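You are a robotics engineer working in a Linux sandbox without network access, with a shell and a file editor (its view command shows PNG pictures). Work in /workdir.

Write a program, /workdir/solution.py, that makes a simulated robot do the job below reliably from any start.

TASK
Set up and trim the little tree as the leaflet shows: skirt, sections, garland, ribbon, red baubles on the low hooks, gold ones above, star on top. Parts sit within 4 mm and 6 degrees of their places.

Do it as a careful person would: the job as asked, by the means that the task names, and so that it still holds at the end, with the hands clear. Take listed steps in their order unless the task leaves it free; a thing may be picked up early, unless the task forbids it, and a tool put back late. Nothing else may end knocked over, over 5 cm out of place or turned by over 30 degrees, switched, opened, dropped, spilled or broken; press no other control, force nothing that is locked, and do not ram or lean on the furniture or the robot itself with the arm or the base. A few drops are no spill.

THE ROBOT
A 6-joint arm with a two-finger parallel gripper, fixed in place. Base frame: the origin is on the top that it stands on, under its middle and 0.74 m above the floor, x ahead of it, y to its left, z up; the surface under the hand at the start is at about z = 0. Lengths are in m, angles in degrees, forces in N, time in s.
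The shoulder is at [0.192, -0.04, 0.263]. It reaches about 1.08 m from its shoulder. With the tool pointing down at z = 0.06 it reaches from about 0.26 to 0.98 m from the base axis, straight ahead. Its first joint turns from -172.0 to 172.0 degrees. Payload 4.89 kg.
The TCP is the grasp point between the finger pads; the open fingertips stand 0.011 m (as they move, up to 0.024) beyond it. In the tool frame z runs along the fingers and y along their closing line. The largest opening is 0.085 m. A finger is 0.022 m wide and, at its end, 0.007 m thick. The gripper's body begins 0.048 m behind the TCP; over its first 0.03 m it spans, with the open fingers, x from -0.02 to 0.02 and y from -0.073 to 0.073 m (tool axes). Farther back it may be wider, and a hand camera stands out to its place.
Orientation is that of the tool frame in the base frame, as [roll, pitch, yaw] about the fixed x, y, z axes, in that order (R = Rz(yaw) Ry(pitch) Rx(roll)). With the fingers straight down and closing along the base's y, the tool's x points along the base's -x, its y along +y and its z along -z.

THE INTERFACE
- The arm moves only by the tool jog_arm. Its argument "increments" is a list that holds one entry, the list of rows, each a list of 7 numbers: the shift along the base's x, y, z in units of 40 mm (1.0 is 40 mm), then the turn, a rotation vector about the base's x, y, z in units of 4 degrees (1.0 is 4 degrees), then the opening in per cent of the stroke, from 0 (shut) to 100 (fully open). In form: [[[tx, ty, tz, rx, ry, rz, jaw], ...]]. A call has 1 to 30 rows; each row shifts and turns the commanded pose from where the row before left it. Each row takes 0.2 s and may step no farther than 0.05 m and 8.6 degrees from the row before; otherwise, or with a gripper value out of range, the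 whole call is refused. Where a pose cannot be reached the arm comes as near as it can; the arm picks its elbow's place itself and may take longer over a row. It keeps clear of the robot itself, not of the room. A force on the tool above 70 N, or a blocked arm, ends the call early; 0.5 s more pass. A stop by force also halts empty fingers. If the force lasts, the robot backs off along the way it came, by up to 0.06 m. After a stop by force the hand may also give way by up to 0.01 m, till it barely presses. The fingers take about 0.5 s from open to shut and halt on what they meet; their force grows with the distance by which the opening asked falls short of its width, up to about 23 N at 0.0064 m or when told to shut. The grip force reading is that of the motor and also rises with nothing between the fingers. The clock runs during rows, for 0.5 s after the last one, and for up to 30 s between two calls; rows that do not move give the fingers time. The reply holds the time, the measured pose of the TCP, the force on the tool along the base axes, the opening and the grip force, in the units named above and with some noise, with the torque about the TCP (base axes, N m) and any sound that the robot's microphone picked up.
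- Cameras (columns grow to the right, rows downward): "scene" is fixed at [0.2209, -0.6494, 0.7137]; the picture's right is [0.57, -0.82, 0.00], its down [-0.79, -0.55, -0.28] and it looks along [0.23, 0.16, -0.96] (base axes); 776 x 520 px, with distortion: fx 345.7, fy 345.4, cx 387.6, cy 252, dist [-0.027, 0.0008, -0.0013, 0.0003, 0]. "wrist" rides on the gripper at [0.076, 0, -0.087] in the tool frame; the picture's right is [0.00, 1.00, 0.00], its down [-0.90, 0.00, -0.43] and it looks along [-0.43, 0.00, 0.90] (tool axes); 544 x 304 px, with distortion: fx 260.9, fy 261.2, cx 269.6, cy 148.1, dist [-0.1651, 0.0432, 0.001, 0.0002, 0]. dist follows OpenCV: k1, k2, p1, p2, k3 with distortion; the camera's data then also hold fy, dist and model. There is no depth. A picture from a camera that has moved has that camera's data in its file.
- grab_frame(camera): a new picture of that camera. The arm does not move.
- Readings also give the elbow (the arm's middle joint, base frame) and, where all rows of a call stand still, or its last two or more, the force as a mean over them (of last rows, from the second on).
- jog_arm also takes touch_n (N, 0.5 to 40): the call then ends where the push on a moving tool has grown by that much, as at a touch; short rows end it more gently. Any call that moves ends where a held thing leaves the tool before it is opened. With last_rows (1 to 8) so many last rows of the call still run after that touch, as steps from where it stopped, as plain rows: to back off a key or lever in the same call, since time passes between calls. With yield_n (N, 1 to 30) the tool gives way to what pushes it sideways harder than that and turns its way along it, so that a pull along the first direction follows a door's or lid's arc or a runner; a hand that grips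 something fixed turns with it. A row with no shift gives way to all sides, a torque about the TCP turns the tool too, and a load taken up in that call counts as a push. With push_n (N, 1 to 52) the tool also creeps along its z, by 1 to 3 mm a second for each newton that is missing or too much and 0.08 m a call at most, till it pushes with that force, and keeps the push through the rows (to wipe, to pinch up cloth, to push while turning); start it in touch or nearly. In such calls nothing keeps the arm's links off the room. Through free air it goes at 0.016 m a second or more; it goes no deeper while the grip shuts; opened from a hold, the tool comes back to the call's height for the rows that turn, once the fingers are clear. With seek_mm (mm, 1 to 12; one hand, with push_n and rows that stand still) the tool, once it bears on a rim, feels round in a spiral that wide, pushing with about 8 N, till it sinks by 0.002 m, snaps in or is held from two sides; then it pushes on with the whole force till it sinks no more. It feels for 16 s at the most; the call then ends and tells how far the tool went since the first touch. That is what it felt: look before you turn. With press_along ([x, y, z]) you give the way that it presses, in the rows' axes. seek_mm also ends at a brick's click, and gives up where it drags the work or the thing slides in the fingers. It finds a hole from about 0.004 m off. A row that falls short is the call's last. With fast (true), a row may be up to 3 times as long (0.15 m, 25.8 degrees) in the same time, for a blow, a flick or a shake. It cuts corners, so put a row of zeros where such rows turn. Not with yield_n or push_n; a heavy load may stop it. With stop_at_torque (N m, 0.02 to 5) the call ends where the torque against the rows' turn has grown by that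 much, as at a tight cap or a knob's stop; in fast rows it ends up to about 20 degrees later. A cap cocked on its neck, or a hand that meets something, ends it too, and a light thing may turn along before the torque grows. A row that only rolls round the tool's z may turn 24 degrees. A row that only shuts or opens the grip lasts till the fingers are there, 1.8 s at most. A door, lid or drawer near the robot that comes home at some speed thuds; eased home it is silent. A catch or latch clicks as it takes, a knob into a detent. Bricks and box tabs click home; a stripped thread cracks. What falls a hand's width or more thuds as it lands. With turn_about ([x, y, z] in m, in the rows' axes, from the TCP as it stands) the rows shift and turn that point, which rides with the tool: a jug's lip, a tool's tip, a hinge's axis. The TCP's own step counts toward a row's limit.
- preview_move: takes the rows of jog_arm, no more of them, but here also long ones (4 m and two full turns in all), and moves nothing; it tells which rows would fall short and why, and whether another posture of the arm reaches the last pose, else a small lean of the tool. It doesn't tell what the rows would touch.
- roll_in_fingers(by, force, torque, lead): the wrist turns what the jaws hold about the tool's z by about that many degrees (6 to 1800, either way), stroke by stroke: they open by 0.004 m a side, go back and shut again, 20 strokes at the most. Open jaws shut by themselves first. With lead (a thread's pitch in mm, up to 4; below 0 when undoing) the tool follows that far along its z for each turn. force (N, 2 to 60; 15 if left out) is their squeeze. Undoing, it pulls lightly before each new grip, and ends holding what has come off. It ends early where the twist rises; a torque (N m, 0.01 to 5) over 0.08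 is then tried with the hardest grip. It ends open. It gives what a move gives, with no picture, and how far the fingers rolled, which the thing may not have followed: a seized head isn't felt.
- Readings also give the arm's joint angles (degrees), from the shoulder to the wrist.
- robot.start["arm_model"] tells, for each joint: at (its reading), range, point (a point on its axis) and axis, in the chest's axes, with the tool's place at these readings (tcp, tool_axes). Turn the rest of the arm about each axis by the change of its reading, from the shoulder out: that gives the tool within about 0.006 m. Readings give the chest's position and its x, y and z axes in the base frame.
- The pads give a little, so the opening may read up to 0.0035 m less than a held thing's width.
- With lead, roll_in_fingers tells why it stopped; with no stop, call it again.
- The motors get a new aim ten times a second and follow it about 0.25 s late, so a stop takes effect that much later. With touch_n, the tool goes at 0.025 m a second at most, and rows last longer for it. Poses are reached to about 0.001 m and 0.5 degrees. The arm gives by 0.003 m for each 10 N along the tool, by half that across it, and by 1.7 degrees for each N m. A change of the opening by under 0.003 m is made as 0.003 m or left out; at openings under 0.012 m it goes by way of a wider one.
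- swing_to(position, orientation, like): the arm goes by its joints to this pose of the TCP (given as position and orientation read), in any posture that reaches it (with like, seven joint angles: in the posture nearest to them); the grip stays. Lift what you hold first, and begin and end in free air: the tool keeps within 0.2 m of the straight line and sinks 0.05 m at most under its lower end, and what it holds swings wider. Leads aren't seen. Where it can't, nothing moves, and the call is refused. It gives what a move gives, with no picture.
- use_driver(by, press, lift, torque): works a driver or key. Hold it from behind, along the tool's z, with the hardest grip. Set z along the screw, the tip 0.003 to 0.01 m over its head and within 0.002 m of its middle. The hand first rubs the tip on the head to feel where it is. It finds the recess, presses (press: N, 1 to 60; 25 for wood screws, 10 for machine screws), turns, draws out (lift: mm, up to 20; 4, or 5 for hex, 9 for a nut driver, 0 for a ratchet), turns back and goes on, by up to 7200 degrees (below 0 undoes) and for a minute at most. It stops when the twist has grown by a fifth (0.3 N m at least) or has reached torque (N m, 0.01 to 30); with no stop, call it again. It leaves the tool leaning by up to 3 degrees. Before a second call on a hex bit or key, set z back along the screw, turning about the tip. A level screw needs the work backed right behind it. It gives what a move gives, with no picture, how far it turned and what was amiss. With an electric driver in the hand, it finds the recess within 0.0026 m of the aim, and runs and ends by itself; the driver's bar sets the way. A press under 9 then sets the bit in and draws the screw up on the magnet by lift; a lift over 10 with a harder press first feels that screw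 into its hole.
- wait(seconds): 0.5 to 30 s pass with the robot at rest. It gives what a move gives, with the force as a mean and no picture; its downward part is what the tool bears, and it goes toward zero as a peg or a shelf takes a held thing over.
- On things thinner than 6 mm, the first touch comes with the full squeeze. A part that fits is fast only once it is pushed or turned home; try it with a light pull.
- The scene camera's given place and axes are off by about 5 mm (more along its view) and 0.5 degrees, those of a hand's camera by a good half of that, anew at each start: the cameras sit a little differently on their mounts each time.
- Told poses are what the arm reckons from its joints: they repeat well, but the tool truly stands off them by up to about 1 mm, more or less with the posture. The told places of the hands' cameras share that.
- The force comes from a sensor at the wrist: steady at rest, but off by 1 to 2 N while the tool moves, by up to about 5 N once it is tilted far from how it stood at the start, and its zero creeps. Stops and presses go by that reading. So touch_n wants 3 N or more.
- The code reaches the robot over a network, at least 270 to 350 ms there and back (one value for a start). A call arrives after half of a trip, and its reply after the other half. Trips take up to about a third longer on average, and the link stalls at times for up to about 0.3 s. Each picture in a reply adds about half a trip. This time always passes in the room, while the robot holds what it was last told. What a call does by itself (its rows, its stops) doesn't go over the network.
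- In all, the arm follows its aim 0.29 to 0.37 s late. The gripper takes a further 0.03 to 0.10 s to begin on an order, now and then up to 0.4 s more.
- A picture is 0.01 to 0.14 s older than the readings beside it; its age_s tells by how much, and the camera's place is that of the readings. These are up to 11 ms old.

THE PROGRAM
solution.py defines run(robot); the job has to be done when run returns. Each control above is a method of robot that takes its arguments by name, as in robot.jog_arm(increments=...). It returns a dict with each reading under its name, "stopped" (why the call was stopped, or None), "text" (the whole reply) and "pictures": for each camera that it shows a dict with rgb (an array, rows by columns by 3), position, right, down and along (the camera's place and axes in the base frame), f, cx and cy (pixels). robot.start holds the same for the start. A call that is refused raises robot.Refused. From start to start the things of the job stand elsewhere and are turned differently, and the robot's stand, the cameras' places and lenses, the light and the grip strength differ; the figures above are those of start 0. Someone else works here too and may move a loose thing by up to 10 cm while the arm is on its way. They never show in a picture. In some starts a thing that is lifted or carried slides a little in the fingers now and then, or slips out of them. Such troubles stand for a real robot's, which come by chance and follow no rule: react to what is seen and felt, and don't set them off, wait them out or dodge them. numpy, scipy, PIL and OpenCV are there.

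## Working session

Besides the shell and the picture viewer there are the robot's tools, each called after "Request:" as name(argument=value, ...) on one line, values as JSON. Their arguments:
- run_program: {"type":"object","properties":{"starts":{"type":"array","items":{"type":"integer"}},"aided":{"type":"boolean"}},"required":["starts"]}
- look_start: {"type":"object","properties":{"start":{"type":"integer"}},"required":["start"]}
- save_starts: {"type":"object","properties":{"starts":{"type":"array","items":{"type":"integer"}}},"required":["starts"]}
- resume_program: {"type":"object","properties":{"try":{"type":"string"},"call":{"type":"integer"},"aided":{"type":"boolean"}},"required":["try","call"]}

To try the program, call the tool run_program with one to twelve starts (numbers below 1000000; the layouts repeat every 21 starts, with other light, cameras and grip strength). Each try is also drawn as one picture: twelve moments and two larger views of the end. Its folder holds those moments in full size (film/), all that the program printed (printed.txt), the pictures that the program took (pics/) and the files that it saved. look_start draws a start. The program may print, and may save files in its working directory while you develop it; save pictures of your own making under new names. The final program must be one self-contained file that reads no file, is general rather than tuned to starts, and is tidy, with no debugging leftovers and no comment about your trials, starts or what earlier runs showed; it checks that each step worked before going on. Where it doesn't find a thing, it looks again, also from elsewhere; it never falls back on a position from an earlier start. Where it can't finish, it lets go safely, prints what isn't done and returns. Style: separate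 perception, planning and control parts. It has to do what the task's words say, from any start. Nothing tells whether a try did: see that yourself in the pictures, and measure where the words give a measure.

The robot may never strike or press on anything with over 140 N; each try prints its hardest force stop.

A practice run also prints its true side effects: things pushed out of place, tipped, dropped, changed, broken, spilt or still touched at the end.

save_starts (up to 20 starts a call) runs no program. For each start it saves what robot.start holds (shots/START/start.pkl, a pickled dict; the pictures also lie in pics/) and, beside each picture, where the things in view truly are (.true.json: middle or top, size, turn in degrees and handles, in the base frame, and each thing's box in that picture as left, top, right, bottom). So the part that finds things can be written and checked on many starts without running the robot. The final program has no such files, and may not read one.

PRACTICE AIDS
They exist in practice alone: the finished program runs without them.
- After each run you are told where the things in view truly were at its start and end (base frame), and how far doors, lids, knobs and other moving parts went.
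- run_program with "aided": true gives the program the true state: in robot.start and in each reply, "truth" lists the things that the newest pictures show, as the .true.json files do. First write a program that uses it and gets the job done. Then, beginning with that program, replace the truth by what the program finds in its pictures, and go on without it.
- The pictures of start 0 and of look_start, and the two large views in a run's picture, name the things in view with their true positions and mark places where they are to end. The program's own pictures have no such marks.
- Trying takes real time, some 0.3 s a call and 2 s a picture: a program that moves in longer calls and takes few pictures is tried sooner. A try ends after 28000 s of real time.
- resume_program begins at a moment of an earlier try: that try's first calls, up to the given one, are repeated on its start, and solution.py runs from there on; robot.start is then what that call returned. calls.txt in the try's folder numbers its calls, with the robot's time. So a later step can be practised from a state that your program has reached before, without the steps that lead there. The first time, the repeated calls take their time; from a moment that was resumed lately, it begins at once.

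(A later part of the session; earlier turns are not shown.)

```bash
cd /workdir && ls && wc -l src/*.py && cat dev/sum.sh && dev/sum.sh runs/019_start{0,9,13,14} 2>&1 | cut -c1-220 | head -150
```

```text
__pycache__
dev
pics
runs
shots
solution.py
src
start0
view
   15 src/00_head.py
  173 src/10_geom.py
  219 src/20_view.py
   74 src/22_outlines.py
  117 src/24_find.py
   37 src/26_leaflet.py
   90 src/28_scene.py
  282 src/30_plan.py
  212 src/35_grips.py
   96 src/40_arm.py
  206 src/50_worker.py
  147 src/55_job.py
 1668 total
#!/bin/bash
# compact log summary
for d in "$@"; do echo "## $d"; grep -E "PRINT|!!|Error|line [0-9]+|END|hanging|FINAL" $d/log.txt | sed -e 's/  */ /g' | cut -c1-150; done
## runs/019_start0
PRINT Trouble: the skirt slipped out of the fingers.
PRINT Trouble: the skirt slipped out of the fingers.
 fix skirt !!NO 0.37/115 [ 0.3759 -0.6308 0. ] yaw 0.0 tilt 0.0 err -1 0 -4 y0 tilt 0/3 
PRINT Trouble: the skirt is not where it was.
 fix skirt !!NO 0.37/113 [ 0.3758 -0.6308 0. ] yaw 0.0 tilt 0.0 err -1 0 -4 y0 tilt 0/3 
PRINT Trouble: the skirt is not where it was.
PRINT Giving up: the skirt is not where it was.
FINAL bauble tilts []
END t 144.6 cpu 26
## runs/019_start9
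PRINT Trouble: the fingers missed the middle section.
PRINT Trouble: there is no way to carry the red bauble 2.
PRINT Trouble: there is no way to carry the red bauble 2.
 !! preview refused [ 0.188 -0.362 0.08 ]
 !! preview refused [ 0.188 -0.362 0.08 ]
 !! preview refused [ 0.188 -0.362 0.08 ]
 !! preview refused [ 0.188 -0.362 0.08 ]
 !! preview refused [ 0.188 -0.362 0.08 ]
PRINT Trouble: the hand was held up on its way.
 !! preview refused [ 0.188 -0.361 0.08 ]
 !! preview refused [ 0.188 -0.361 0.08 ]
 !! preview refused [ 0.188 -0.361 0.08 ]
 !! preview refused [ 0.188 -0.361 0.08 ]
 !! preview refused [ 0.188 -0.361 0.08 ]
 !! preview refused [ 0.188 -0.361 0.08 ]
 !! preview refused [ 0.188 -0.361 0.08 ]
 !! preview refused [ 0.188 -0.361 0.08 ]
 !! preview refused [ 0.188 -0.361 0.08 ]
PRINT Trouble: there is no way to grip the red bauble 1.
PRINT Giving up: there is no way to grip the red bauble 1.
FINAL bauble tilts []
END t 613.0 cpu 51
## runs/019_start13
 fix gold !!NO 0.25/50 [ 0.3774 -0.4109 0.1148] yaw 131.7 tilt 0.1 err 0 0 -0 y-0 tilt 0/2 change [-0.4 -0.4 -0.2] [0.1 0.3 0.1]
FINAL bauble tilts [1, 0, 1, 1, 0, 0, 0, 0]
END t 854.2 cpu 60
## runs/019_start14
 !! MOVED p034_ribbon_do_step_lay_ring middle tree section [0. 0. 0. 4.] 0
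 !! MOVED p052_red_hang_look_at_hook large tree section [ 0. 0. 0. -9.] 0
 !! MOVED p052_red_hang_look_at_hook small tree section [ 0. 0. 0. -7.] 0
 !! MOVED p052_red_hang_look_at_hook middle tree section [ 0. 0. 0. -7.] 0
 !! preview refused [ 0.184 -0.396 0.076]
 !! preview refused [ 0.184 -0.396 0.076]
 !! preview refused [ 0.184 -0.396 0.076]
 !! preview refused [ 0.184 -0.396 0.076]
 !! preview refused [ 0.184 -0.396 0.076]
 !! preview refused [ 0.191 -0.397 0.08 ]
 !! preview refused [ 0.186 -0.358 0.076]
 !! preview refused [ 0.186 -0.358 0.076]
 !! preview refused [ 0.186 -0.358 0.076]
 !! preview refused [ 0.186 -0.358 0.076]
 !! preview refused [ 0.186 -0.358 0.076]
PRINT Trouble: the star does not slide home.
PRINT Giving up: there is no way to carry the star.
FINAL bauble tilts []
END t 807.7 cpu 60
```

```bash
cd /workdir && cat src/00_head.py src/10_geom.py src/20_view.py src/22_outlines.py
```

```text
"""Sets up and trims the little tree in the leaflet's order.

The file has four parts: the geometry of the robot and the kit, perception (wrist camera),
planning (reach and clearance) and control (the arm and the steps of the job).
Lengths are in metres and angles in degrees, in the base frame unless stated otherwise.
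"""
from dataclasses import dataclass, field, replace
from functools import cache, reduce
from itertools import islice, product

import cv2
import numpy as np
from scipy import ndimage
from scipy.spatial.transform import Rotation, Slerp


# ======================================================================================
# Geometry
# ======================================================================================

UP = np.array([0.0, 0.0, 1.0])


def heading(angle):
    """Level unit vector(s) at this angle from the x axis."""
    a = np.radians(angle)
    return np.stack([np.cos(a), np.sin(a), np.zeros_like(a)], -1)


def bearing(v):
    return float(np.degrees(np.arctan2(v[1], v[0])))


def wrap(angle, period=360.0):
    return (angle + period / 2) % period - period / 2


def unit(v):
    return v / np.linalg.norm(v, axis=-1, keepdims=True)


def spin(angle):
    """Rotation about the vertical."""
    return np.column_stack([heading(angle), heading(angle + 90), UP])


def turn(vector):
    """Rotation given as a vector in degrees."""
    return Rotation.from_rotvec(vector, degrees=True).as_matrix()


@dataclass(frozen=True)
class Frame:
    """A rigid placement. A part's frame has its origin at its foot and z along its axis."""
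    p: np.ndarray
    R: np.ndarray = field(default_factory=lambda: np.eye(3))

    def __call__(self, points):
        return np.asarray(points, float) @ self.R.T + self.p

    def __matmul__(self, other):
        return Frame(self(other.p), self.R @ other.R)

    def inverse(self):
        return Frame(-self.R.T @ self.p, self.R.T)

    def shifted(self, by):
        return Frame(self.p + by, self.R)

    def raised(self, by):
        return self.shifted(by * UP)

    def backed(self, by):
        return self.shifted(-by * self.R[:, 2])

    @property
    def yaw(self):
        return bearing(self.R[:, 0])

    @property
    def tilt(self):
        return float(np.degrees(np.arccos(np.clip(self.R[2, 2], -1, 1))))


def upright(p, yaw=0.0):
    return Frame(np.array(p, float), spin(yaw))


def hand_turns(yaw, lean, roll):
    return Rotation.from_euler("ZYX", np.stack([yaw, lean, roll + 180.0], -1), degrees=True).as_matrix()


def hand_pose(p, yaw, lean=0.0, roll=0.0):
    """The hand with its camera towards yaw. It leans to the camera's side if lean > 0; roll is about its x."""
    return Frame(np.array(p, float), hand_turns(yaw, lean, roll))


def hand_angles(pose):
    """Yaw, lean and roll as hand_pose takes them."""
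    lean = float(np.degrees(np.arcsin(np.clip(-pose.R[2, 0], -1, 1))))
    rest = hand_pose(pose.p, pose.yaw, lean).R.T @ pose.R
    return pose.yaw, lean, float(np.degrees(np.arctan2(rest[2, 1], rest[1, 1])))


# --- The robot ---

SHOULDER = np.array([0.06, 0.0, 0.263])          # on the first joint's axis
UPPER_ARM, FOREARM, WRIST_OFFSET, WRIST_LINK, TOOL_LENGTH = 0.425, 0.392, 0.134, 0.1, 0.242
JOINT_LOW = np.array([-150.0, -90.0, 14.0, -60.0, 22.0, -171.0])
JOINT_HIGH = np.array([60.0, 105.0, 158.0, 265.0, 158.0, 171.0])
STROKE = 0.085
CAMERA_AT = np.array([0.076, 0.0, -0.087])       # in the tool frame
CAMERA_LOOKS = np.array([-0.43, 0.0, 0.903])
CAMERA_SLANT = 25.5
WORK_LOW, WORK_HIGH = np.array([-0.1, -1.15]), np.array([0.7, 0.25])     # the part of the table top that is searched


def fingertip(gap):
    """How far the fingertips stand beyond the TCP at this opening."""
    return float(np.sqrt(0.057 ** 2 - (gap / 2 - 0.0052) ** 2) - 0.0327)


def finger_blocks(gap):
    """The corners, in the tool frame, of blocks that cover what the wrist camera sees of the fingers."""
    g, tip = gap / 2, fingertip(gap)
    pad = [(x, g + y, tip - z) for x in (-0.011, 0.011) for y, z in ((0, 0), (0.007, 0), (0, 0.038), (0.014, 0.038), (0.013, 0.012))]
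    knuckle = [(x, g + y, tip - z) for x in (-0.019, 0.019) for y, z in ((0.001, 0.038), (0.013, 0.036), (0.001, 0.052), (0.013, 0.052))]
    knuckle += [(x, y, -0.062) for x in (-0.019, 0.019) for y in (0.007, 0.02)]
    lever = [(x, y, z) for x in (-0.014, 0.014) for y, z in ((g + 0.007, tip - 0.037), (g + 0.029, tip - 0.041), (0.07, -0.066 - 0.25 * g), (g + 0.007, -0.07))]
    return [np.array(block) * [1, side, 1] for block in (pad, knuckle, lever) for side in (-1, 1)]


# --- The kit ---

@dataclass(frozen=True)
class Kind:
    """outline: strokes (r0, z0, r1, z1, half thickness) revolved about the part's axis."""
    outline: tuple
    seat: float = 0.0          # height of its foot on the finished tree
    sleeve: float = 0.0        # how far it slides on to the part below
    period: float = 0.0        # the turn about its axis after which it looks the same; 0 if round
    hook: float = 0.0          # radius of the hooks' notches

    @property
    def radius(self):
        return max(max(r0, r1) + thick for r0, _, r1, _, thick in self.outline)


KINDS = {
    "stand": Kind(((0.048, 0.004, 0.015, 0.018, 0.004), (0, 0.02, 0, 0.06, 0.0095), (0, 0.06, 0, 0.088, 0.0063))),
    "skirt": Kind(((0.082, 0.002, 0.018, 0.024, 0.003), (0.014, 0.026, 0.014, 0.041, 0.003)), 0.001, 0.07),
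    "large": Kind(((0.012, 0.045, 0.104, 0.008, 0.007), (0, 0.005, 0, 0.064, 0.0097),
                   (0, 0.06, 0, 0.092, 0.0063)), 0.0705, 0.025, 90.0, 0.120),
    "garland": Kind(((0.064, 0.005, 0.064, 0.005, 0.005),), 0.104),
    "middle": Kind(((0.012, 0.039, 0.079, 0.008, 0.007), (0, 0.005, 0, 0.058, 0.0097),
                    (0, 0.06, 0, 0.086, 0.0063)), 0.1447, 0.025, 90.0, 0.095),
    "ribbon": Kind(((0.050, 0.001, 0.044, 0.017, 0.0015),), 0.174),
    "small": Kind(((0.008, 0.05, 0.052, 0.008, 0.007), (0, 0.005, 0, 0.099, 0.005)), 0.2125, 0.025, 360 / 13),
    "red": Kind(((0, 0.014, 0, 0.014, 0.014),), period=180.0),
    "gold": Kind(((0, 0.014, 0, 0.014, 0.014),), period=180.0),
    "star": Kind(((0, 0.009, 0, 0.02, 0.009), (0, 0.03, 0, 0.06, 0.006)), 0.294, 0.022, 180.0),
}
SECTIONS, RINGS, BAUBLES = ("large", "middle", "small"), ("garland", "ribbon"), ("red", "gold")
TIER = {"red": "large", "gold": "middle"}
BED = {"garland": "large", "ribbon": "middle"}
HOOK_NOTCH_Z, HOOK_TIP_OUT, HOOK_TIP_Z = 0.0042, 0.014, 0.0145
BALL_RADIUS, LOOP_Z, LOOP_RADIUS = 0.014, 0.044, 0.011
RIBBON_SLOPE = 22.0
STAR_CENTRE, STAR_RADIUS = 0.048, 0.030
TRAY_HALF = np.array([0.12, 0.048, 0.005])
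TRAY_SEATS = {kind: [np.array([x, y, 0.006]) for x in (-0.092, -0.046, 0.0, 0.046)]
              for kind, y in (("red", -0.023), ("gold", 0.023))}
TRAY_STAR = np.array([0.096, 0.0, 0.010])
LEAFLET_WIDTH, LEAFLET_HEIGHT, LEAFLET_LEAN = 0.42, 0.31, 30.0


@dataclass(eq=False)
class Part:
    name: str
    kind: str
    frame: Frame = None        # None while it is not known where it is
    seat: Frame = None         # its place in the tray's frame, while it is there
    hook: int = None           # the hook that it hangs on
    fitted: bool = False

    @property
    def shape(self):
        return KINDS[self.kind]


# ======================================================================================
# Perception
# ======================================================================================

DARK, RED, GOLD = range(3)        # the colour cues of a picture


@dataclass
class Camera:
    """What is known of the wrist camera beyond its data: how it sits on its mount, and its colour cast."""
    mount: Frame = Frame(np.zeros(3))
    white: np.ndarray = None


@dataclass(frozen=True)
class Outline:
    """Points of a thing, in its own frame, at which pictures show an edge or a wire."""
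    points: np.ndarray
    tangents: np.ndarray
    inward: np.ndarray     # towards the coloured side; zero where that is on the tangent's left
    blunt: np.ndarray      # sine of half the angle between the faces that meet there
    radius: np.ndarray     # of the rounded body about the point
    cue: np.ndarray
    wire: np.ndarray       # true where the body is seen as one thin line

    def __add__(self, other):
        return Outline(*map(np.concatenate, zip(vars(self).values(), vars(other).values())))

    def __getitem__(self, which):
        return Outline(*(column[which] for column in vars(self).values()))

    def moved(self, frame):
        return replace(self, points=frame(self.points), tangents=self.tangents @ frame.R.T, inward=self.inward @ frame.R.T)


def edge(points, tangents, cue, radius=0.0, inward=np.zeros(3), blunt=0.0, wire=False):
    points, tangents, inward = np.broadcast_arrays(np.asarray(points, float), unit(np.asarray(tangents, float)), inward)
    inward = unit(inward - np.sum(inward * tangents, 1, keepdims=True) * tangents) if inward.any() else inward
    return Outline(points, tangents, inward, *(np.full(len(points), v) for v in (blunt, radius, cue, wire)))


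def line(a, b, count, cue, **options):
    return edge(np.linspace(a, b, 2 * count + 1)[1::2], np.subtract(b, a), cue, **options)


def circle(r, z, count, cue, inward=(0.0, 0.0), **options):
    """A level circle; inward is given as radius and height."""
    around = np.linspace(0, 360, count, endpoint=False)
    return edge(r * heading(around) + z * UP, heading(around + 90), cue,
                inward=inward[0] * heading(around) + inward[1] * UP, **options)


def both_sides(outline):
    return outline + replace(outline, tangents=-outline.tangents)


def ball(centre, radius, count, cue):
    k = np.arange(count)
    z = 1 - (2 * k + 1) / count
    return edge([centre], np.sqrt(1 - z * z)[:, None] * heading(137.5 * k) + z[:, None] * UP, cue, radius)


def around(outline, count):
    """An outline repeated evenly about the vertical."""
    return reduce(Outline.__add__, [outline.moved(upright(np.zeros(3), 360 * k / count)) for k in range(count)])


class View:
    """One picture of the wrist camera."""
    CONTRAST = 0.1         # of a cue across an edge that counts as seen

    def __init__(self, picture, hand, gap, camera):
        self.data, self.hand, self.gap, self.camera = picture, hand, gap, camera
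        self.told = Frame(np.array(picture["position"], float),
                          np.column_stack([picture[axis] for axis in ("right", "down", "along")]))
        self.rgb = cv2.GaussianBlur(picture["rgb"].astype(np.float32), (0, 0), 0.6)
        if camera.white is None:
            camera.white = self.table_colour()
        r, g, b = np.moveaxis(self.rgb / camera.white.astype(np.float32), 2, 0)
        gold = 1.4 * (np.minimum(1.5 * g - 0.5 * r, 2.2 * r - 1.2 * g) - b - 3) / (g + b + 45)
        self.cues = np.stack([-0.5 * np.log(r + 60), (r - g) / (r + g + 30), np.maximum(gold, -0.05)])
        self.cues[:, self.finger_mask(gap)] = np.nan

    @property
    def eye(self):
        return self.told @ self.camera.mount

    def table_colour(self):
        """The hue of the pale, unclipped pixels, most of which show the table."""
        pixels = self.rgb.reshape(-1, 3)
        pale = pixels[(pixels.min(1) > 0.6 * pixels.max(1)) & (pixels.max(1) < 248) & (pixels.min(1) > 90)]
        return np.median(pale / pale.mean(1, keepdims=True), 0) if len(pale) > 500 else np.ones(3)

    def finger_mask(self, gap):
        mask = np.zeros(self.rgb.shape[:2], np.uint8)
        for corners in finger_blocks(gap):
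            points = (self.eye.inverse() @ self.hand)(corners)
            cv2.fillConvexPoly(mask, cv2.convexHull(np.round(self.pixels(points)).astype(np.int32)), 1)
        return cv2.dilate(mask, np.ones((3, 3), np.uint8)) > 0

    def pixels(self, points):
        """Where points, given in the camera's frame, appear."""
        data = self.data
        k1, k2, p1, p2, k3 = data.get("dist", np.zeros(5))
        depth = np.maximum(points[..., 2], 1e-3)
        x, y = points[..., 0] / depth, points[..., 1] / depth
        r2 = np.minimum(x * x + y * y, 3.0)
        scale = 1 + r2 * (k1 + r2 * (k2 + r2 * k3))
        u = x * scale + 2 * p1 * x * y + p2 * (r2 + 2 * x * x)
        v = y * scale + 2 * p2 * x * y + p1 * (r2 + 2 * y * y)
        return np.stack([data["f"] * u + data["cx"], data.get("fy", data["f"]) * v + data["cy"]], -1)

    def rays(self, pixels):
        """The directions, in the base frame, in which these pixels look."""
        points = np.column_stack([np.zeros((len(pixels), 2)), np.ones(len(pixels))])
        for _ in range(20):
            points[:, :2] += (pixels - self.pixels(points)) / self.data["f"]
        return unit(points) @ self.eye.R.T

    def sample(self, cue, pixels):
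        """Cue values at these pixels; NaN outside the picture and on the fingers."""
        where = [np.broadcast_to(cue, pixels.shape[:-1]), pixels[..., 1], pixels[..., 0]]
        return ndimage.map_coordinates(self.cues, where, order=1, cval=np.nan)

    def contour(self, outline, p, R):
        """For placements in the camera's frame: the contour's points, their pixels, and the outward pixels per metre."""
        back = np.swapaxes(R, -1, -2)
        points = outline.points @ back + p[..., None, :]
        out = np.cross(outline.tangents @ back, points)
        out /= np.linalg.norm(out, axis=-1, keepdims=True) + 1e-12
        facing = np.sum(out * (outline.inward @ back), -1)
        out[facing > 0] *= -1
        points = points + out * np.where(outline.wire, 0, outline.radius)[:, None]
        pixels = self.pixels(points)
        outward = (self.pixels(points + 1e-4 * out) - pixels) / 1e-4 + 1e-9
        pixels[np.abs(facing) < outline.blunt] = -1e4
        return points, pixels, outward

    def contrast(self, outline, pixels, outward, span, shifts=np.zeros(1)):
        """How well the picture shows each point, compared across span pixels, at these shifts outwards."""
        normals = unit(outward)[..., None, :]
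        centres = pixels[..., None, :] + shifts[:, None] * normals
        half_width = (np.linalg.norm(outward, axis=-1) * outline.radius * outline.wire)[..., None]
        across = (half_width + np.asarray(span)[..., None])[..., None] * normals
        inner, outer = (self.sample(outline.cue[:, None], centres + side * across) for side in (-1, 1))
        if not outline.wire.any():
            return inner - outer
        ridge = self.sample(outline.cue[:, None], centres) - np.maximum(inner, outer)
        return np.where(outline.wire[:, None], ridge / np.clip(half_width / 2.5, 0.3, 1), inner - outer)

    def scores(self, outline, p, R, slack):
        """For many placements that may be off by slack: the summed likeness of the points in view, and their number."""
        eye = self.eye
        _, pixels, outward = self.contour(outline, (p - eye.p) @ eye.R, eye.R.T @ R)
        contrast = self.contrast(outline, pixels, outward, 1.5 + slack * np.linalg.norm(outward, axis=-1))[..., 0]
        return np.nansum(np.clip(contrast / (2 * self.CONTRAST), -0.5, 1), -1), np.isfinite(contrast).sum(-1)

    def edges(self, outline, frame, reach):
        """Seeks each point's edge across the contour of a thing placed in the camera's frame, within reach pixels."""
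        points, pixels, outward = self.contour(outline, frame.p, frame.R)
        shifts = np.arange(-1.5 * reach - 1, 1.5 * reach + 1.1, 0.5)
        contrast = self.contrast(outline, pixels, outward, 1.5, shifts)
        in_view = np.isfinite(contrast[:, np.abs(shifts) <= 1.5]).all(1)
        before, peak, after = contrast[:, :-2], contrast[:, 1:-1], contrast[:, 2:]
        merit = np.where((peak > before) & (peak >= after), peak, 0) * np.exp(-0.5 * (shifts[1:-1] / reach) ** 2)
        best = np.arange(len(points)), merit.argmax(1)
        found = in_view & (merit[best] > 0)
        before, peak, after = before[best][found], peak[best][found], after[best][found]
        shift = shifts[1:-1][best[1]][found] + 0.25 * (after - before) / (2 * peak - before - after)
        normals = unit(outward[found])
        return Edges(frame.inverse()(points[found]), pixels[found] + shift[:, None] * normals, normals,
                     np.tanh(np.maximum(peak / self.CONTRAST - 0.3, 0) / 1.5),
                     (np.eye(3)[outline.cue] * ~outline.wire[:, None])[found], int(in_view.sum()))


@dataclass(frozen=True)
class Edges:
    points: np.ndarray     # in the thing's frame
    pixels: np.ndarray     # where their edges were found
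    normals: np.ndarray
    weights: np.ndarray
    bleeds: np.ndarray     # marks the cue whose bleeding across edges shifts them
    sought: int


def adjust(sightings, placements, doubt, reach, start=0.0):
    """Fits outlines to pictures.

    sightings are pairs of view and outline; placements(x) gives the frame of each in its camera.
    doubt tells how far each unknown may be from zero. Returns the unknowns, and for each sighting
    how many points were found in their places and how many were in view.
    """
    n, bleeding = len(doubt), 0.5
    x = np.append(start / doubt, np.zeros(3))

    def misses(x):
        return np.concatenate([np.sum((view.pixels(frame(e.points)) - e.pixels) * e.normals, 1) + e.bleeds @ x[n:] * bleeding
                               for (view, _), frame, e in zip(sightings, placements(x[:n] * doubt), edges)])

    for reach in np.append(np.geomspace(max(reach, 1.5), 1.5, 4), 1.5):
        edges = [view.edges(outline, frame, reach) for (view, outline), frame in zip(sightings, placements(x[:n] * doubt))]
        miss, strength = misses(x), np.concatenate([e.weights for e in edges])
        slope = np.column_stack([(misses(x + 0.01 * axis) - miss) / 0.01 for axis in np.eye(len(x))])
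        step = np.zeros(len(x))
        for scale in np.geomspace(reach, reach / 3, 5):
            weight = 2 * strength / (1 + ((miss + slope @ step) / scale) ** 2) ** 2
            normal = slope.T @ (weight[:, None] * slope) + np.eye(len(x))
            step = -np.linalg.solve(normal, slope.T @ (weight * miss) + x)
        x = x + step
    hits = np.split(strength * (np.abs(miss + slope @ step) < 1.2), np.cumsum([len(e.weights) for e in edges])[:-1])
    counts = np.array([(hit.sum(), e.sought) for hit, e in zip(hits, edges)])
    return x[:n] * doubt, counts


def nudge(x):
    """A small displacement: three shifts and three turns."""
    return Frame(np.array(x[:3], float), turn(x[3:]))


def hook_outline(shape):
    notch = np.array([shape.hook, 0, HOOK_NOTCH_Z])
    ends = notch + [-0.012, 0, 0.0042], np.array([shape.hook + HOOK_TIP_OUT, 0, HOOK_TIP_Z])
    return line(ends[0], notch, 5, GOLD, radius=0.0013, wire=True) + line(notch, ends[1], 7, GOLD, radius=0.0013, wire=True)


def loop_outline():
    loop = circle(LOOP_RADIUS, 0.0, 32, GOLD, radius=0.0008, wire=True).moved(Frame(LOOP_Z * UP, turn([90, 0, 0])))
    return loop[loop.points[:, 2] > 0.035]


def star_outline():
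    """Five points with a ridge on either face, on a sleeve."""
    tip, corner, bulge = np.array([STAR_RADIUS, 0, 0]), 0.0143 * heading(36.0), 0.006 * UP
    point = line(tip, corner, 4, GOLD, inward=-tip, blunt=0.45) + line(tip, bulge, 4, GOLD, inward=-tip, blunt=0.85)
    point += point.moved(Frame(np.zeros(3), turn([180, 0, 0])))
    upright_star = Frame(STAR_CENTRE * UP, turn([0, -90, 0]) @ turn([90, 0, 0]))
    return around(point, 5).moved(upright_star) + both_sides(line(0.002 * UP, 0.021 * UP, 5, GOLD, radius=0.009))


def tray_sides():
    """The tray's four sides, each with its upper and lower edge."""
    corners = TRAY_HALF * np.array([(1, 1, 1), (-1, 1, 1), (-1, -1, 1), (1, -1, 1), (1, 1, 1)])
    sides = [line(a + level * UP, b + level * UP, int(np.linalg.norm(b - a) / 0.014), GOLD,
                  inward=-unit((a + b) * [1, 1, 0]) - np.sign(level) * UP, blunt=0.707)
             for a, b in zip(corners, corners[1:]) for level in (-TRAY_HALF[2], TRAY_HALF[2])]
    return reduce(Outline.__add__, sides)


@cache
def outline_of(kind):
    """The outline by which a thing is measured."""
    if kind == "stand":
        return circle(0.0518, 0.005, 60, DARK, (-1, 0))
    if kind == "skirt":
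        return (circle(0.064, 0.0115, 60, DARK, (-1, -0.3), blunt=0.2) + circle(0.0852, 0.003, 40, RED, (-1, 0.4), blunt=0.2)
                + circle(0.0115, 0.044, 20, DARK, (-1, 0)))
    if kind == "garland":
        return both_sides(circle(0.064, 0.005, 47, RED, radius=0.0043))
    if kind == "ribbon":
        return (circle(0.0507, 0.0003, 50, GOLD, (-0.37, 0.93), radius=0.0009)
                + circle(0.0441, 0.0174, 50, GOLD, (0.37, -0.93), radius=0.0009))
    if kind == "small":
        tip = np.array([0.0537, 0, 0.0095])
        return around(edge([tip], heading(np.array([55.0, 90, 125])), DARK, 0.0061)
                      + both_sides(line(tip, tip - [0.002, 0, 0], 2, DARK, radius=0.0044)), 13)
    if kind in SECTIONS:
        return around(hook_outline(KINDS[kind]), 4)
    if kind in BAUBLES:
        return ball(BALL_RADIUS * UP, BALL_RADIUS, 40, RED if kind == "red" else GOLD) + loop_outline()
    return star_outline()


def tray_outline(empty=()):
    """The tray with a ball in each pocket, but for those of the baubles named."""
    pocket = circle(0.0096, 0.0096 - TRAY_SEATS["red"][0][2], 16, DARK, (-1, 0))
    return reduce(Outline.__add__, [(pocket if f"{kind} bauble {k + 1}" in empty else bulk_of(kind)).moved(Frame(seat))
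                                    for kind in BAUBLES for k, seat in enumerate(TRAY_SEATS[kind])], tray_sides())


@cache
def bulk_of(kind):
    """A rougher outline by which a thing is sought."""
    if kind in SECTIONS:
        return circle({"large": 0.098, "middle": 0.074, "small": 0.047}[kind], 0.012, 37, DARK, (-1, 0))
    if kind == "garland":
        return circle(0.064, 0.005, 31, RED, radius=0.005, wire=True)
    if kind == "ribbon":
        return circle(0.048, 0.009, 31, GOLD, radius=0.006, wire=True)
    if kind in BAUBLES:
        return ball(BALL_RADIUS * UP, BALL_RADIUS, 16, RED if kind == "red" else GOLD)
    return (tray_sides() if kind == "tray" else outline_of(kind))[::2]
```

```bash
cd /workdir && cat src/24_find.py src/26_leaflet.py src/28_scene.py
```

```text
@dataclass(frozen=True)
class Fix:
    """Where a thing was measured, and how well."""
    frame: Frame
    hits: float            # points of its outline found in their places
    sought: float          # points in view

    @property
    def share(self):
        return self.hits / max(self.sought, 1)


def doubts(x, y, z, about_x, about_y, about_z):
    """How far a placement may be off: shifts in millimetres and turns in degrees."""
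    return np.maximum([x / 1000, y / 1000, z / 1000, about_x, about_y, about_z], 1e-6)


def likeness(views, outline, p, R, slack):
    """For many placements, how like the outline the pictures are there (1 at most)."""
    total, seen = np.zeros(len(p)), np.zeros(len(p))
    for view in views:
        pixels = view.pixels(view.eye.inverse()(p))
        near = np.flatnonzero(np.all(np.abs(pixels / view.rgb.shape[1::-1] - 0.5) < 0.75, 1))
        for chunk in np.array_split(near, 1 + len(near) // 2000):
            score, count = view.scores(outline, p[chunk], R[chunk], slack)
            total[chunk] += score
            seen[chunk] += count
    return total / (seen + 0.25 * len(outline.points))


def measure(views, outline, guess, doubt, pivot=None, draws=400):
    """Fits an outline near a guess that may be off by doubt, along and about the axes of the pivot."""
    pivot = pivot or guess
    local = pivot.inverse() @ guess
    trials = np.random.default_rng(0).normal(size=(draws, 6))
    turns = turn(trials[:, 3:] * doubt[3:])
    merit = likeness(views, outline, pivot(trials[:, :3] * doubt[:3] + turns @ local.p), pivot.R @ turns @ local.R, 0.001)
    merit -= 0.004 * np.sum(trials ** 2, 1)
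    fixes = []
    for start in [np.zeros(6), *trials[np.argsort(-merit)[:3]] * doubt]:
        x, counts = adjust([(view, outline) for view in views],
                           lambda x: [view.eye.inverse() @ pivot @ nudge(x) @ local for view in views], doubt, 4, start)
        hits, sought = counts.sum(0)
        fixes.append((hits - 0.5 * np.sum((x / doubt) ** 2), Fix(pivot @ nudge(x) @ local, hits, sought)))
    return max(fixes, key=lambda item: item[0])[1]


def table_grid(centre, radius, step):
    axis = np.arange(-radius, radius + step / 2, step)
    offsets = np.stack(np.meshgrid(axis, axis, 0.0), -1).reshape(-1, 3)
    points = centre + offsets[np.linalg.norm(offsets, axis=1) <= radius]
    return points[np.all((points[:, :2] > WORK_LOW) & (points[:, :2] < WORK_HIGH), 1)]


def peaks(views, outline, points, poses, slack, count):
    """The placements, apart from each other, at which the pictures are most like an outline."""
    p = (points[None] + np.array([pose.p for pose in poses])[:, None]).reshape(-1, 3)
    R = np.repeat([pose.R for pose in poses], len(points), 0)
    merit, found = likeness(views, outline, p, R, slack), []
    while len(found) < count and merit.max(initial=0) > 0.15:
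        k = merit.argmax()
        found.append(Frame(p[k], R[k]))
        merit[(np.linalg.norm(p - p[k], axis=1) < 4 * slack) & (np.sum(R * R[k], (1, 2)) > 2.5)] = 0
    return found


def find(views, kind, centre, radius, avoid=(), outline=None):
    """The best match for a thing that stands upright within radius of a point, and not on the parts to avoid."""
    outline, bulk = outline or outline_of(kind), bulk_of(kind)
    step, yaws = (0.012, np.arange(0, 180, 10)) if kind == "tray" else (0.006, [0])
    points = table_grid(centre, radius, step)
    for part in avoid:
        points = points[np.linalg.norm((points - part.frame.p)[:, :2], axis=1) > 0.8 * part.shape.radius]
    period = 360 if kind == "tray" else KINDS[kind].period
    fixes = []
    for frame in peaks(views, bulk, points, [upright(np.zeros(3), yaw) for yaw in yaws], step, 3):
        frame = measure(views, bulk, frame, doubts(4, 4, 0, 0, 0, 5 * (kind == "tray")), draws=100).frame
        if period:
            turns = [upright(np.zeros(3), frame.yaw + yaw) for yaw in np.arange(0, period, 180 if kind == "tray" else 1.5)]
            frame = (peaks(views, outline, table_grid(frame.p, 0.005, 0.0025), turns, 0.001, 1) + [frame])[0]
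        fixes.append(measure(views, outline, frame, doubts(2, 2, 0, 0, 0, 2 * bool(period)), draws=100))
    return max(fixes, key=lambda fix: fix.hits / (fix.sought + 20), default=None)


def support(views, outline, frame):
    """How well the pictures bear out an outline in a given place."""
    _, counts = adjust([(view, outline) for view in views], lambda _: [view.eye.inverse() @ frame for view in views], np.ones(0), 1.5)
    return Fix(frame, *counts.sum(0))


def measure_held(view, kind, held, wider=1.0):
    """Where a part sits in the hand, given where it sat. It can slide and turn only as the pads allow."""
    part, closing = view.hand @ held, view.hand.R[:, 1]
    across = unit(np.cross(closing, part.R[:, 2]))
    pivot = Frame(view.hand([0, 0, fingertip(view.gap) - 0.005]), np.column_stack([across, closing, np.cross(across, closing)]))
    if kind in BAUBLES:
        pivot, doubt = Frame(part(BALL_RADIUS * UP), pivot.R), doubts(1.2, 0.4, 1.2, 5, 4, 4)
    else:
        doubt = doubts(2.5, 1, 2.5, 3, 6, 3) if kind in RINGS else doubts(1.5, 0.5, 1.5, 0.7, 3, 3)
    fix = measure([view], outline_of(kind), part, doubt * [wider, 1, wider, 1, wider, wider], pivot, int(400 * wider ** 2))
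    return replace(fix, frame=view.hand.inverse() @ fix.frame)


def measure_hanging(view, kind, hung):
    """How a bauble hangs on its hook. It can lean to either side of the wire and hardly any other way."""
    return measure([view], outline_of(kind), hung, doubts(3, 1.2, 1, 1, 3, 3), hung.raised(BALL_RADIUS))


def measure_section(views, kind, frame):
    """A section on the tree, where it is free to turn."""
    outline = outline_of(kind)
    turns = [upright(np.zeros(3), frame.yaw + yaw) for yaw in np.arange(-45, 45, 0.75)]
    guess = (peaks(views, outline, frame.p[None], turns, 0.001, 1) + [frame])[0]
    fixes = [measure(views, outline, start, doubts(1.5, 1.5, 0.7, 0, 0, 1.5)) for start in (frame, guess)]
    return max(fixes, key=lambda fix: fix.hits)


def matched_points(first, second):
    """Points in space of the marks that two pictures both show."""
    sift, rays = cv2.SIFT_create(contrastThreshold=0.02), []
    features = [sift.detectAndCompute(view.data["rgb"][..., 1].copy(), np.isfinite(view.cues[0]).astype(np.uint8))
                for view in (first, second)]
    if min(len(spots) for spots, _ in features) < 2:
        return np.zeros((0, 3))
    pairs = [best for best, other in cv2.BFMatcher().knnMatch(features[0][1], features[1][1], k=2)
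             if best.distance < 0.8 * other.distance]
    for view, (spots, _), which in zip((first, second), features, ("queryIdx", "trainIdx")):
        rays.append(view.rays(np.array([spots[getattr(pair, which)].pt for pair in pairs]).reshape(-1, 2)))
    base, normal = second.eye.p - first.eye.p, np.cross(*rays)
    squares = np.sum(normal ** 2, 1) + 1e-12
    along = np.sum(np.cross(base, rays[1]) * normal, 1) / squares
    sound = (np.abs(normal @ base) < 0.002 * np.sqrt(squares)) & (along > 0.1) & (squares > 0.01)
    return (first.eye.p + along[:, None] * rays[0])[sound]


def find_leaflet(views):
    """The middle of the leaflet's lower edge, with x the way that it faces; None if its print is not seen."""
    points = np.vstack([matched_points(a, b) for a, b in zip(views, views[1:])])
    points = points[(points[:, 2] > 0.012) & (points[:, 2] < LEAFLET_HEIGHT)]
    best = []
    for yaw in np.arange(-180, 180, 1.0):
        feet = points @ heading(yaw) + points[:, 2] * np.tan(np.radians(LEAFLET_LEAN))
        together = np.abs(feet[:, None] - feet) < 0.004
        if len(feet) and together.sum(1).max() > len(best):
            best, facing = np.flatnonzero(together[together.sum(1).argmax()]), yaw
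            foot = feet[best].mean()
    if len(best) < 25:
        return None
    ends = np.sort(points[best] @ heading(facing + 90))[[1, -2]]
    if np.ptp(ends) < 0.75 * LEAFLET_WIDTH:
        return None
    return upright(foot * heading(facing) + ends.mean() * heading(facing + 90), facing)


LEAST_SHARE = {"stand": 0.55, "skirt": 0.45, "large": 0.15, "middle": 0.15, "small": 0.18, "garland": 0.4,
               "ribbon": 0.2, "tray": 0.25, "red": 0.25, "gold": 0.25, "star": 0.1}
EVERYWHERE = np.append(WORK_LOW + WORK_HIGH, 0) / 2, np.linalg.norm(WORK_HIGH - WORK_LOW) / 2      # centre and radius


def convincing(fix, kind):
    return fix is not None and fix.hits > 4 and fix.share > LEAST_SHARE[kind]


def calibrate(views, parts):
    """Fits the camera's seat on its mount to round parts that the views show from several sides."""
    pairs = list(product(views, range(len(parts))))

    def placements(x):
        shifts = x[6:].reshape(-1, 2) @ np.eye(2, 3)
        return [(view.told @ nudge(x[:6])).inverse() @ parts[k].frame.shifted(shifts[k]) for view, k in pairs]

    doubt = np.append(doubts(3, 3, 3, 0.5, 0.5, 0.5), [0.004] * 2 * len(parts))
    x, _ = adjust([(view, outline_of(parts[k].kind)) for view, k in pairs], placements, doubt, 6)
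    views[0].camera.mount = nudge(x[:6])


class Scene:
    """Where the things of the job are, as far as the pictures have shown."""

    def __init__(self):
        self.parts = {kind: Part(kind + " section" * (kind in SECTIONS), kind)
                      for kind in ("skirt", "stand") + SECTIONS + RINGS}
        for kind in BAUBLES:
            for k, seat in enumerate(TRAY_SEATS[kind]):
                self.parts[f"{kind} {k + 1}"] = Part(f"{kind} bauble {k + 1}", kind, seat=Frame(seat))
        self.parts["star"] = Part("star", "star", seat=Frame(TRAY_STAR))
        self.tray = self.leaflet = None

    def of_kind(self, *kinds):
        return [part for part in self.parts.values() if part.kind in kinds]

    def others(self, part):
        return [other for other in self.parts.values() if other is not part and other.frame is not None]

    def spot(self, part, views, centre, radius):
        """Seeks a part on the table. Tells whether it was found."""
        fix = find(views, part.kind, centre * [1, 1, 0], radius, self.others(part))
        if convincing(fix, part.kind):
            part.frame = fix.frame
        return convincing(fix, part.kind)

    def spot_tray(self, views, centre, radius):
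        """Seeks the tray, which tells where the parts in it are. Tells whether it was found."""
        outline = tray_outline([part.name for part in self.of_kind(*BAUBLES) if part.seat is None])
        fix = self.tray and measure(views, outline, self.tray, doubts(3, 3, 0, 0, 0, 2))
        if not convincing(fix, "tray"):
            fix = find(views, "tray", centre, radius, outline=outline)
        if convincing(fix, "tray"):
            self.tray = fix.frame
            for part in self.parts.values():
                if part.seat is not None:
                    part.frame = self.tray @ part.seat
        return convincing(fix, "tray")

    def refine(self, part, views):
        """Measures a resting part where it is taken to be. Tells whether it is there."""
        pivot, turning = part.frame, 2 * bool(part.shape.period)
        if part.kind in BAUBLES:
            pivot, doubt = Frame(part.frame(BALL_RADIUS * UP), part.frame.R), doubts(1, 1, 0.5, 3, 3, 4)
        elif part.kind == "star":
            doubt = doubts(0.7, 0.7, 0, 0, 0, 2)
        elif part.frame.p[2] > 0.05:
            doubt = doubts(2, 2, 1, 2, 2, 0)
        else:
            doubt = doubts(2, 2, 0, 0, 0, turning)
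        fix = measure(views, outline_of(part.kind), part.frame, doubt, pivot)
        if convincing(fix, part.kind):
            part.frame = fix.frame
        return convincing(fix, part.kind)

    def confirm(self, part, view):
        """Measures a part that should be in its place on the tree. Tells whether it is there."""
        if part.kind in BAUBLES:
            fix = measure_hanging(view, part.kind, part.frame)
        elif part.shape.hook:
            fix = measure_section([view], part.kind, part.frame)
        else:
            doubt = doubts(4, 4, 1, 2, 2, 0) if part.kind in RINGS else doubts(1.5, 1.5, 1, 0, 0, 3 * bool(part.shape.period))
            fix = measure([view], outline_of(part.kind), part.frame, doubt)
        if convincing(fix, part.kind):
            part.frame = fix.frame
        return convincing(fix, part.kind)
```

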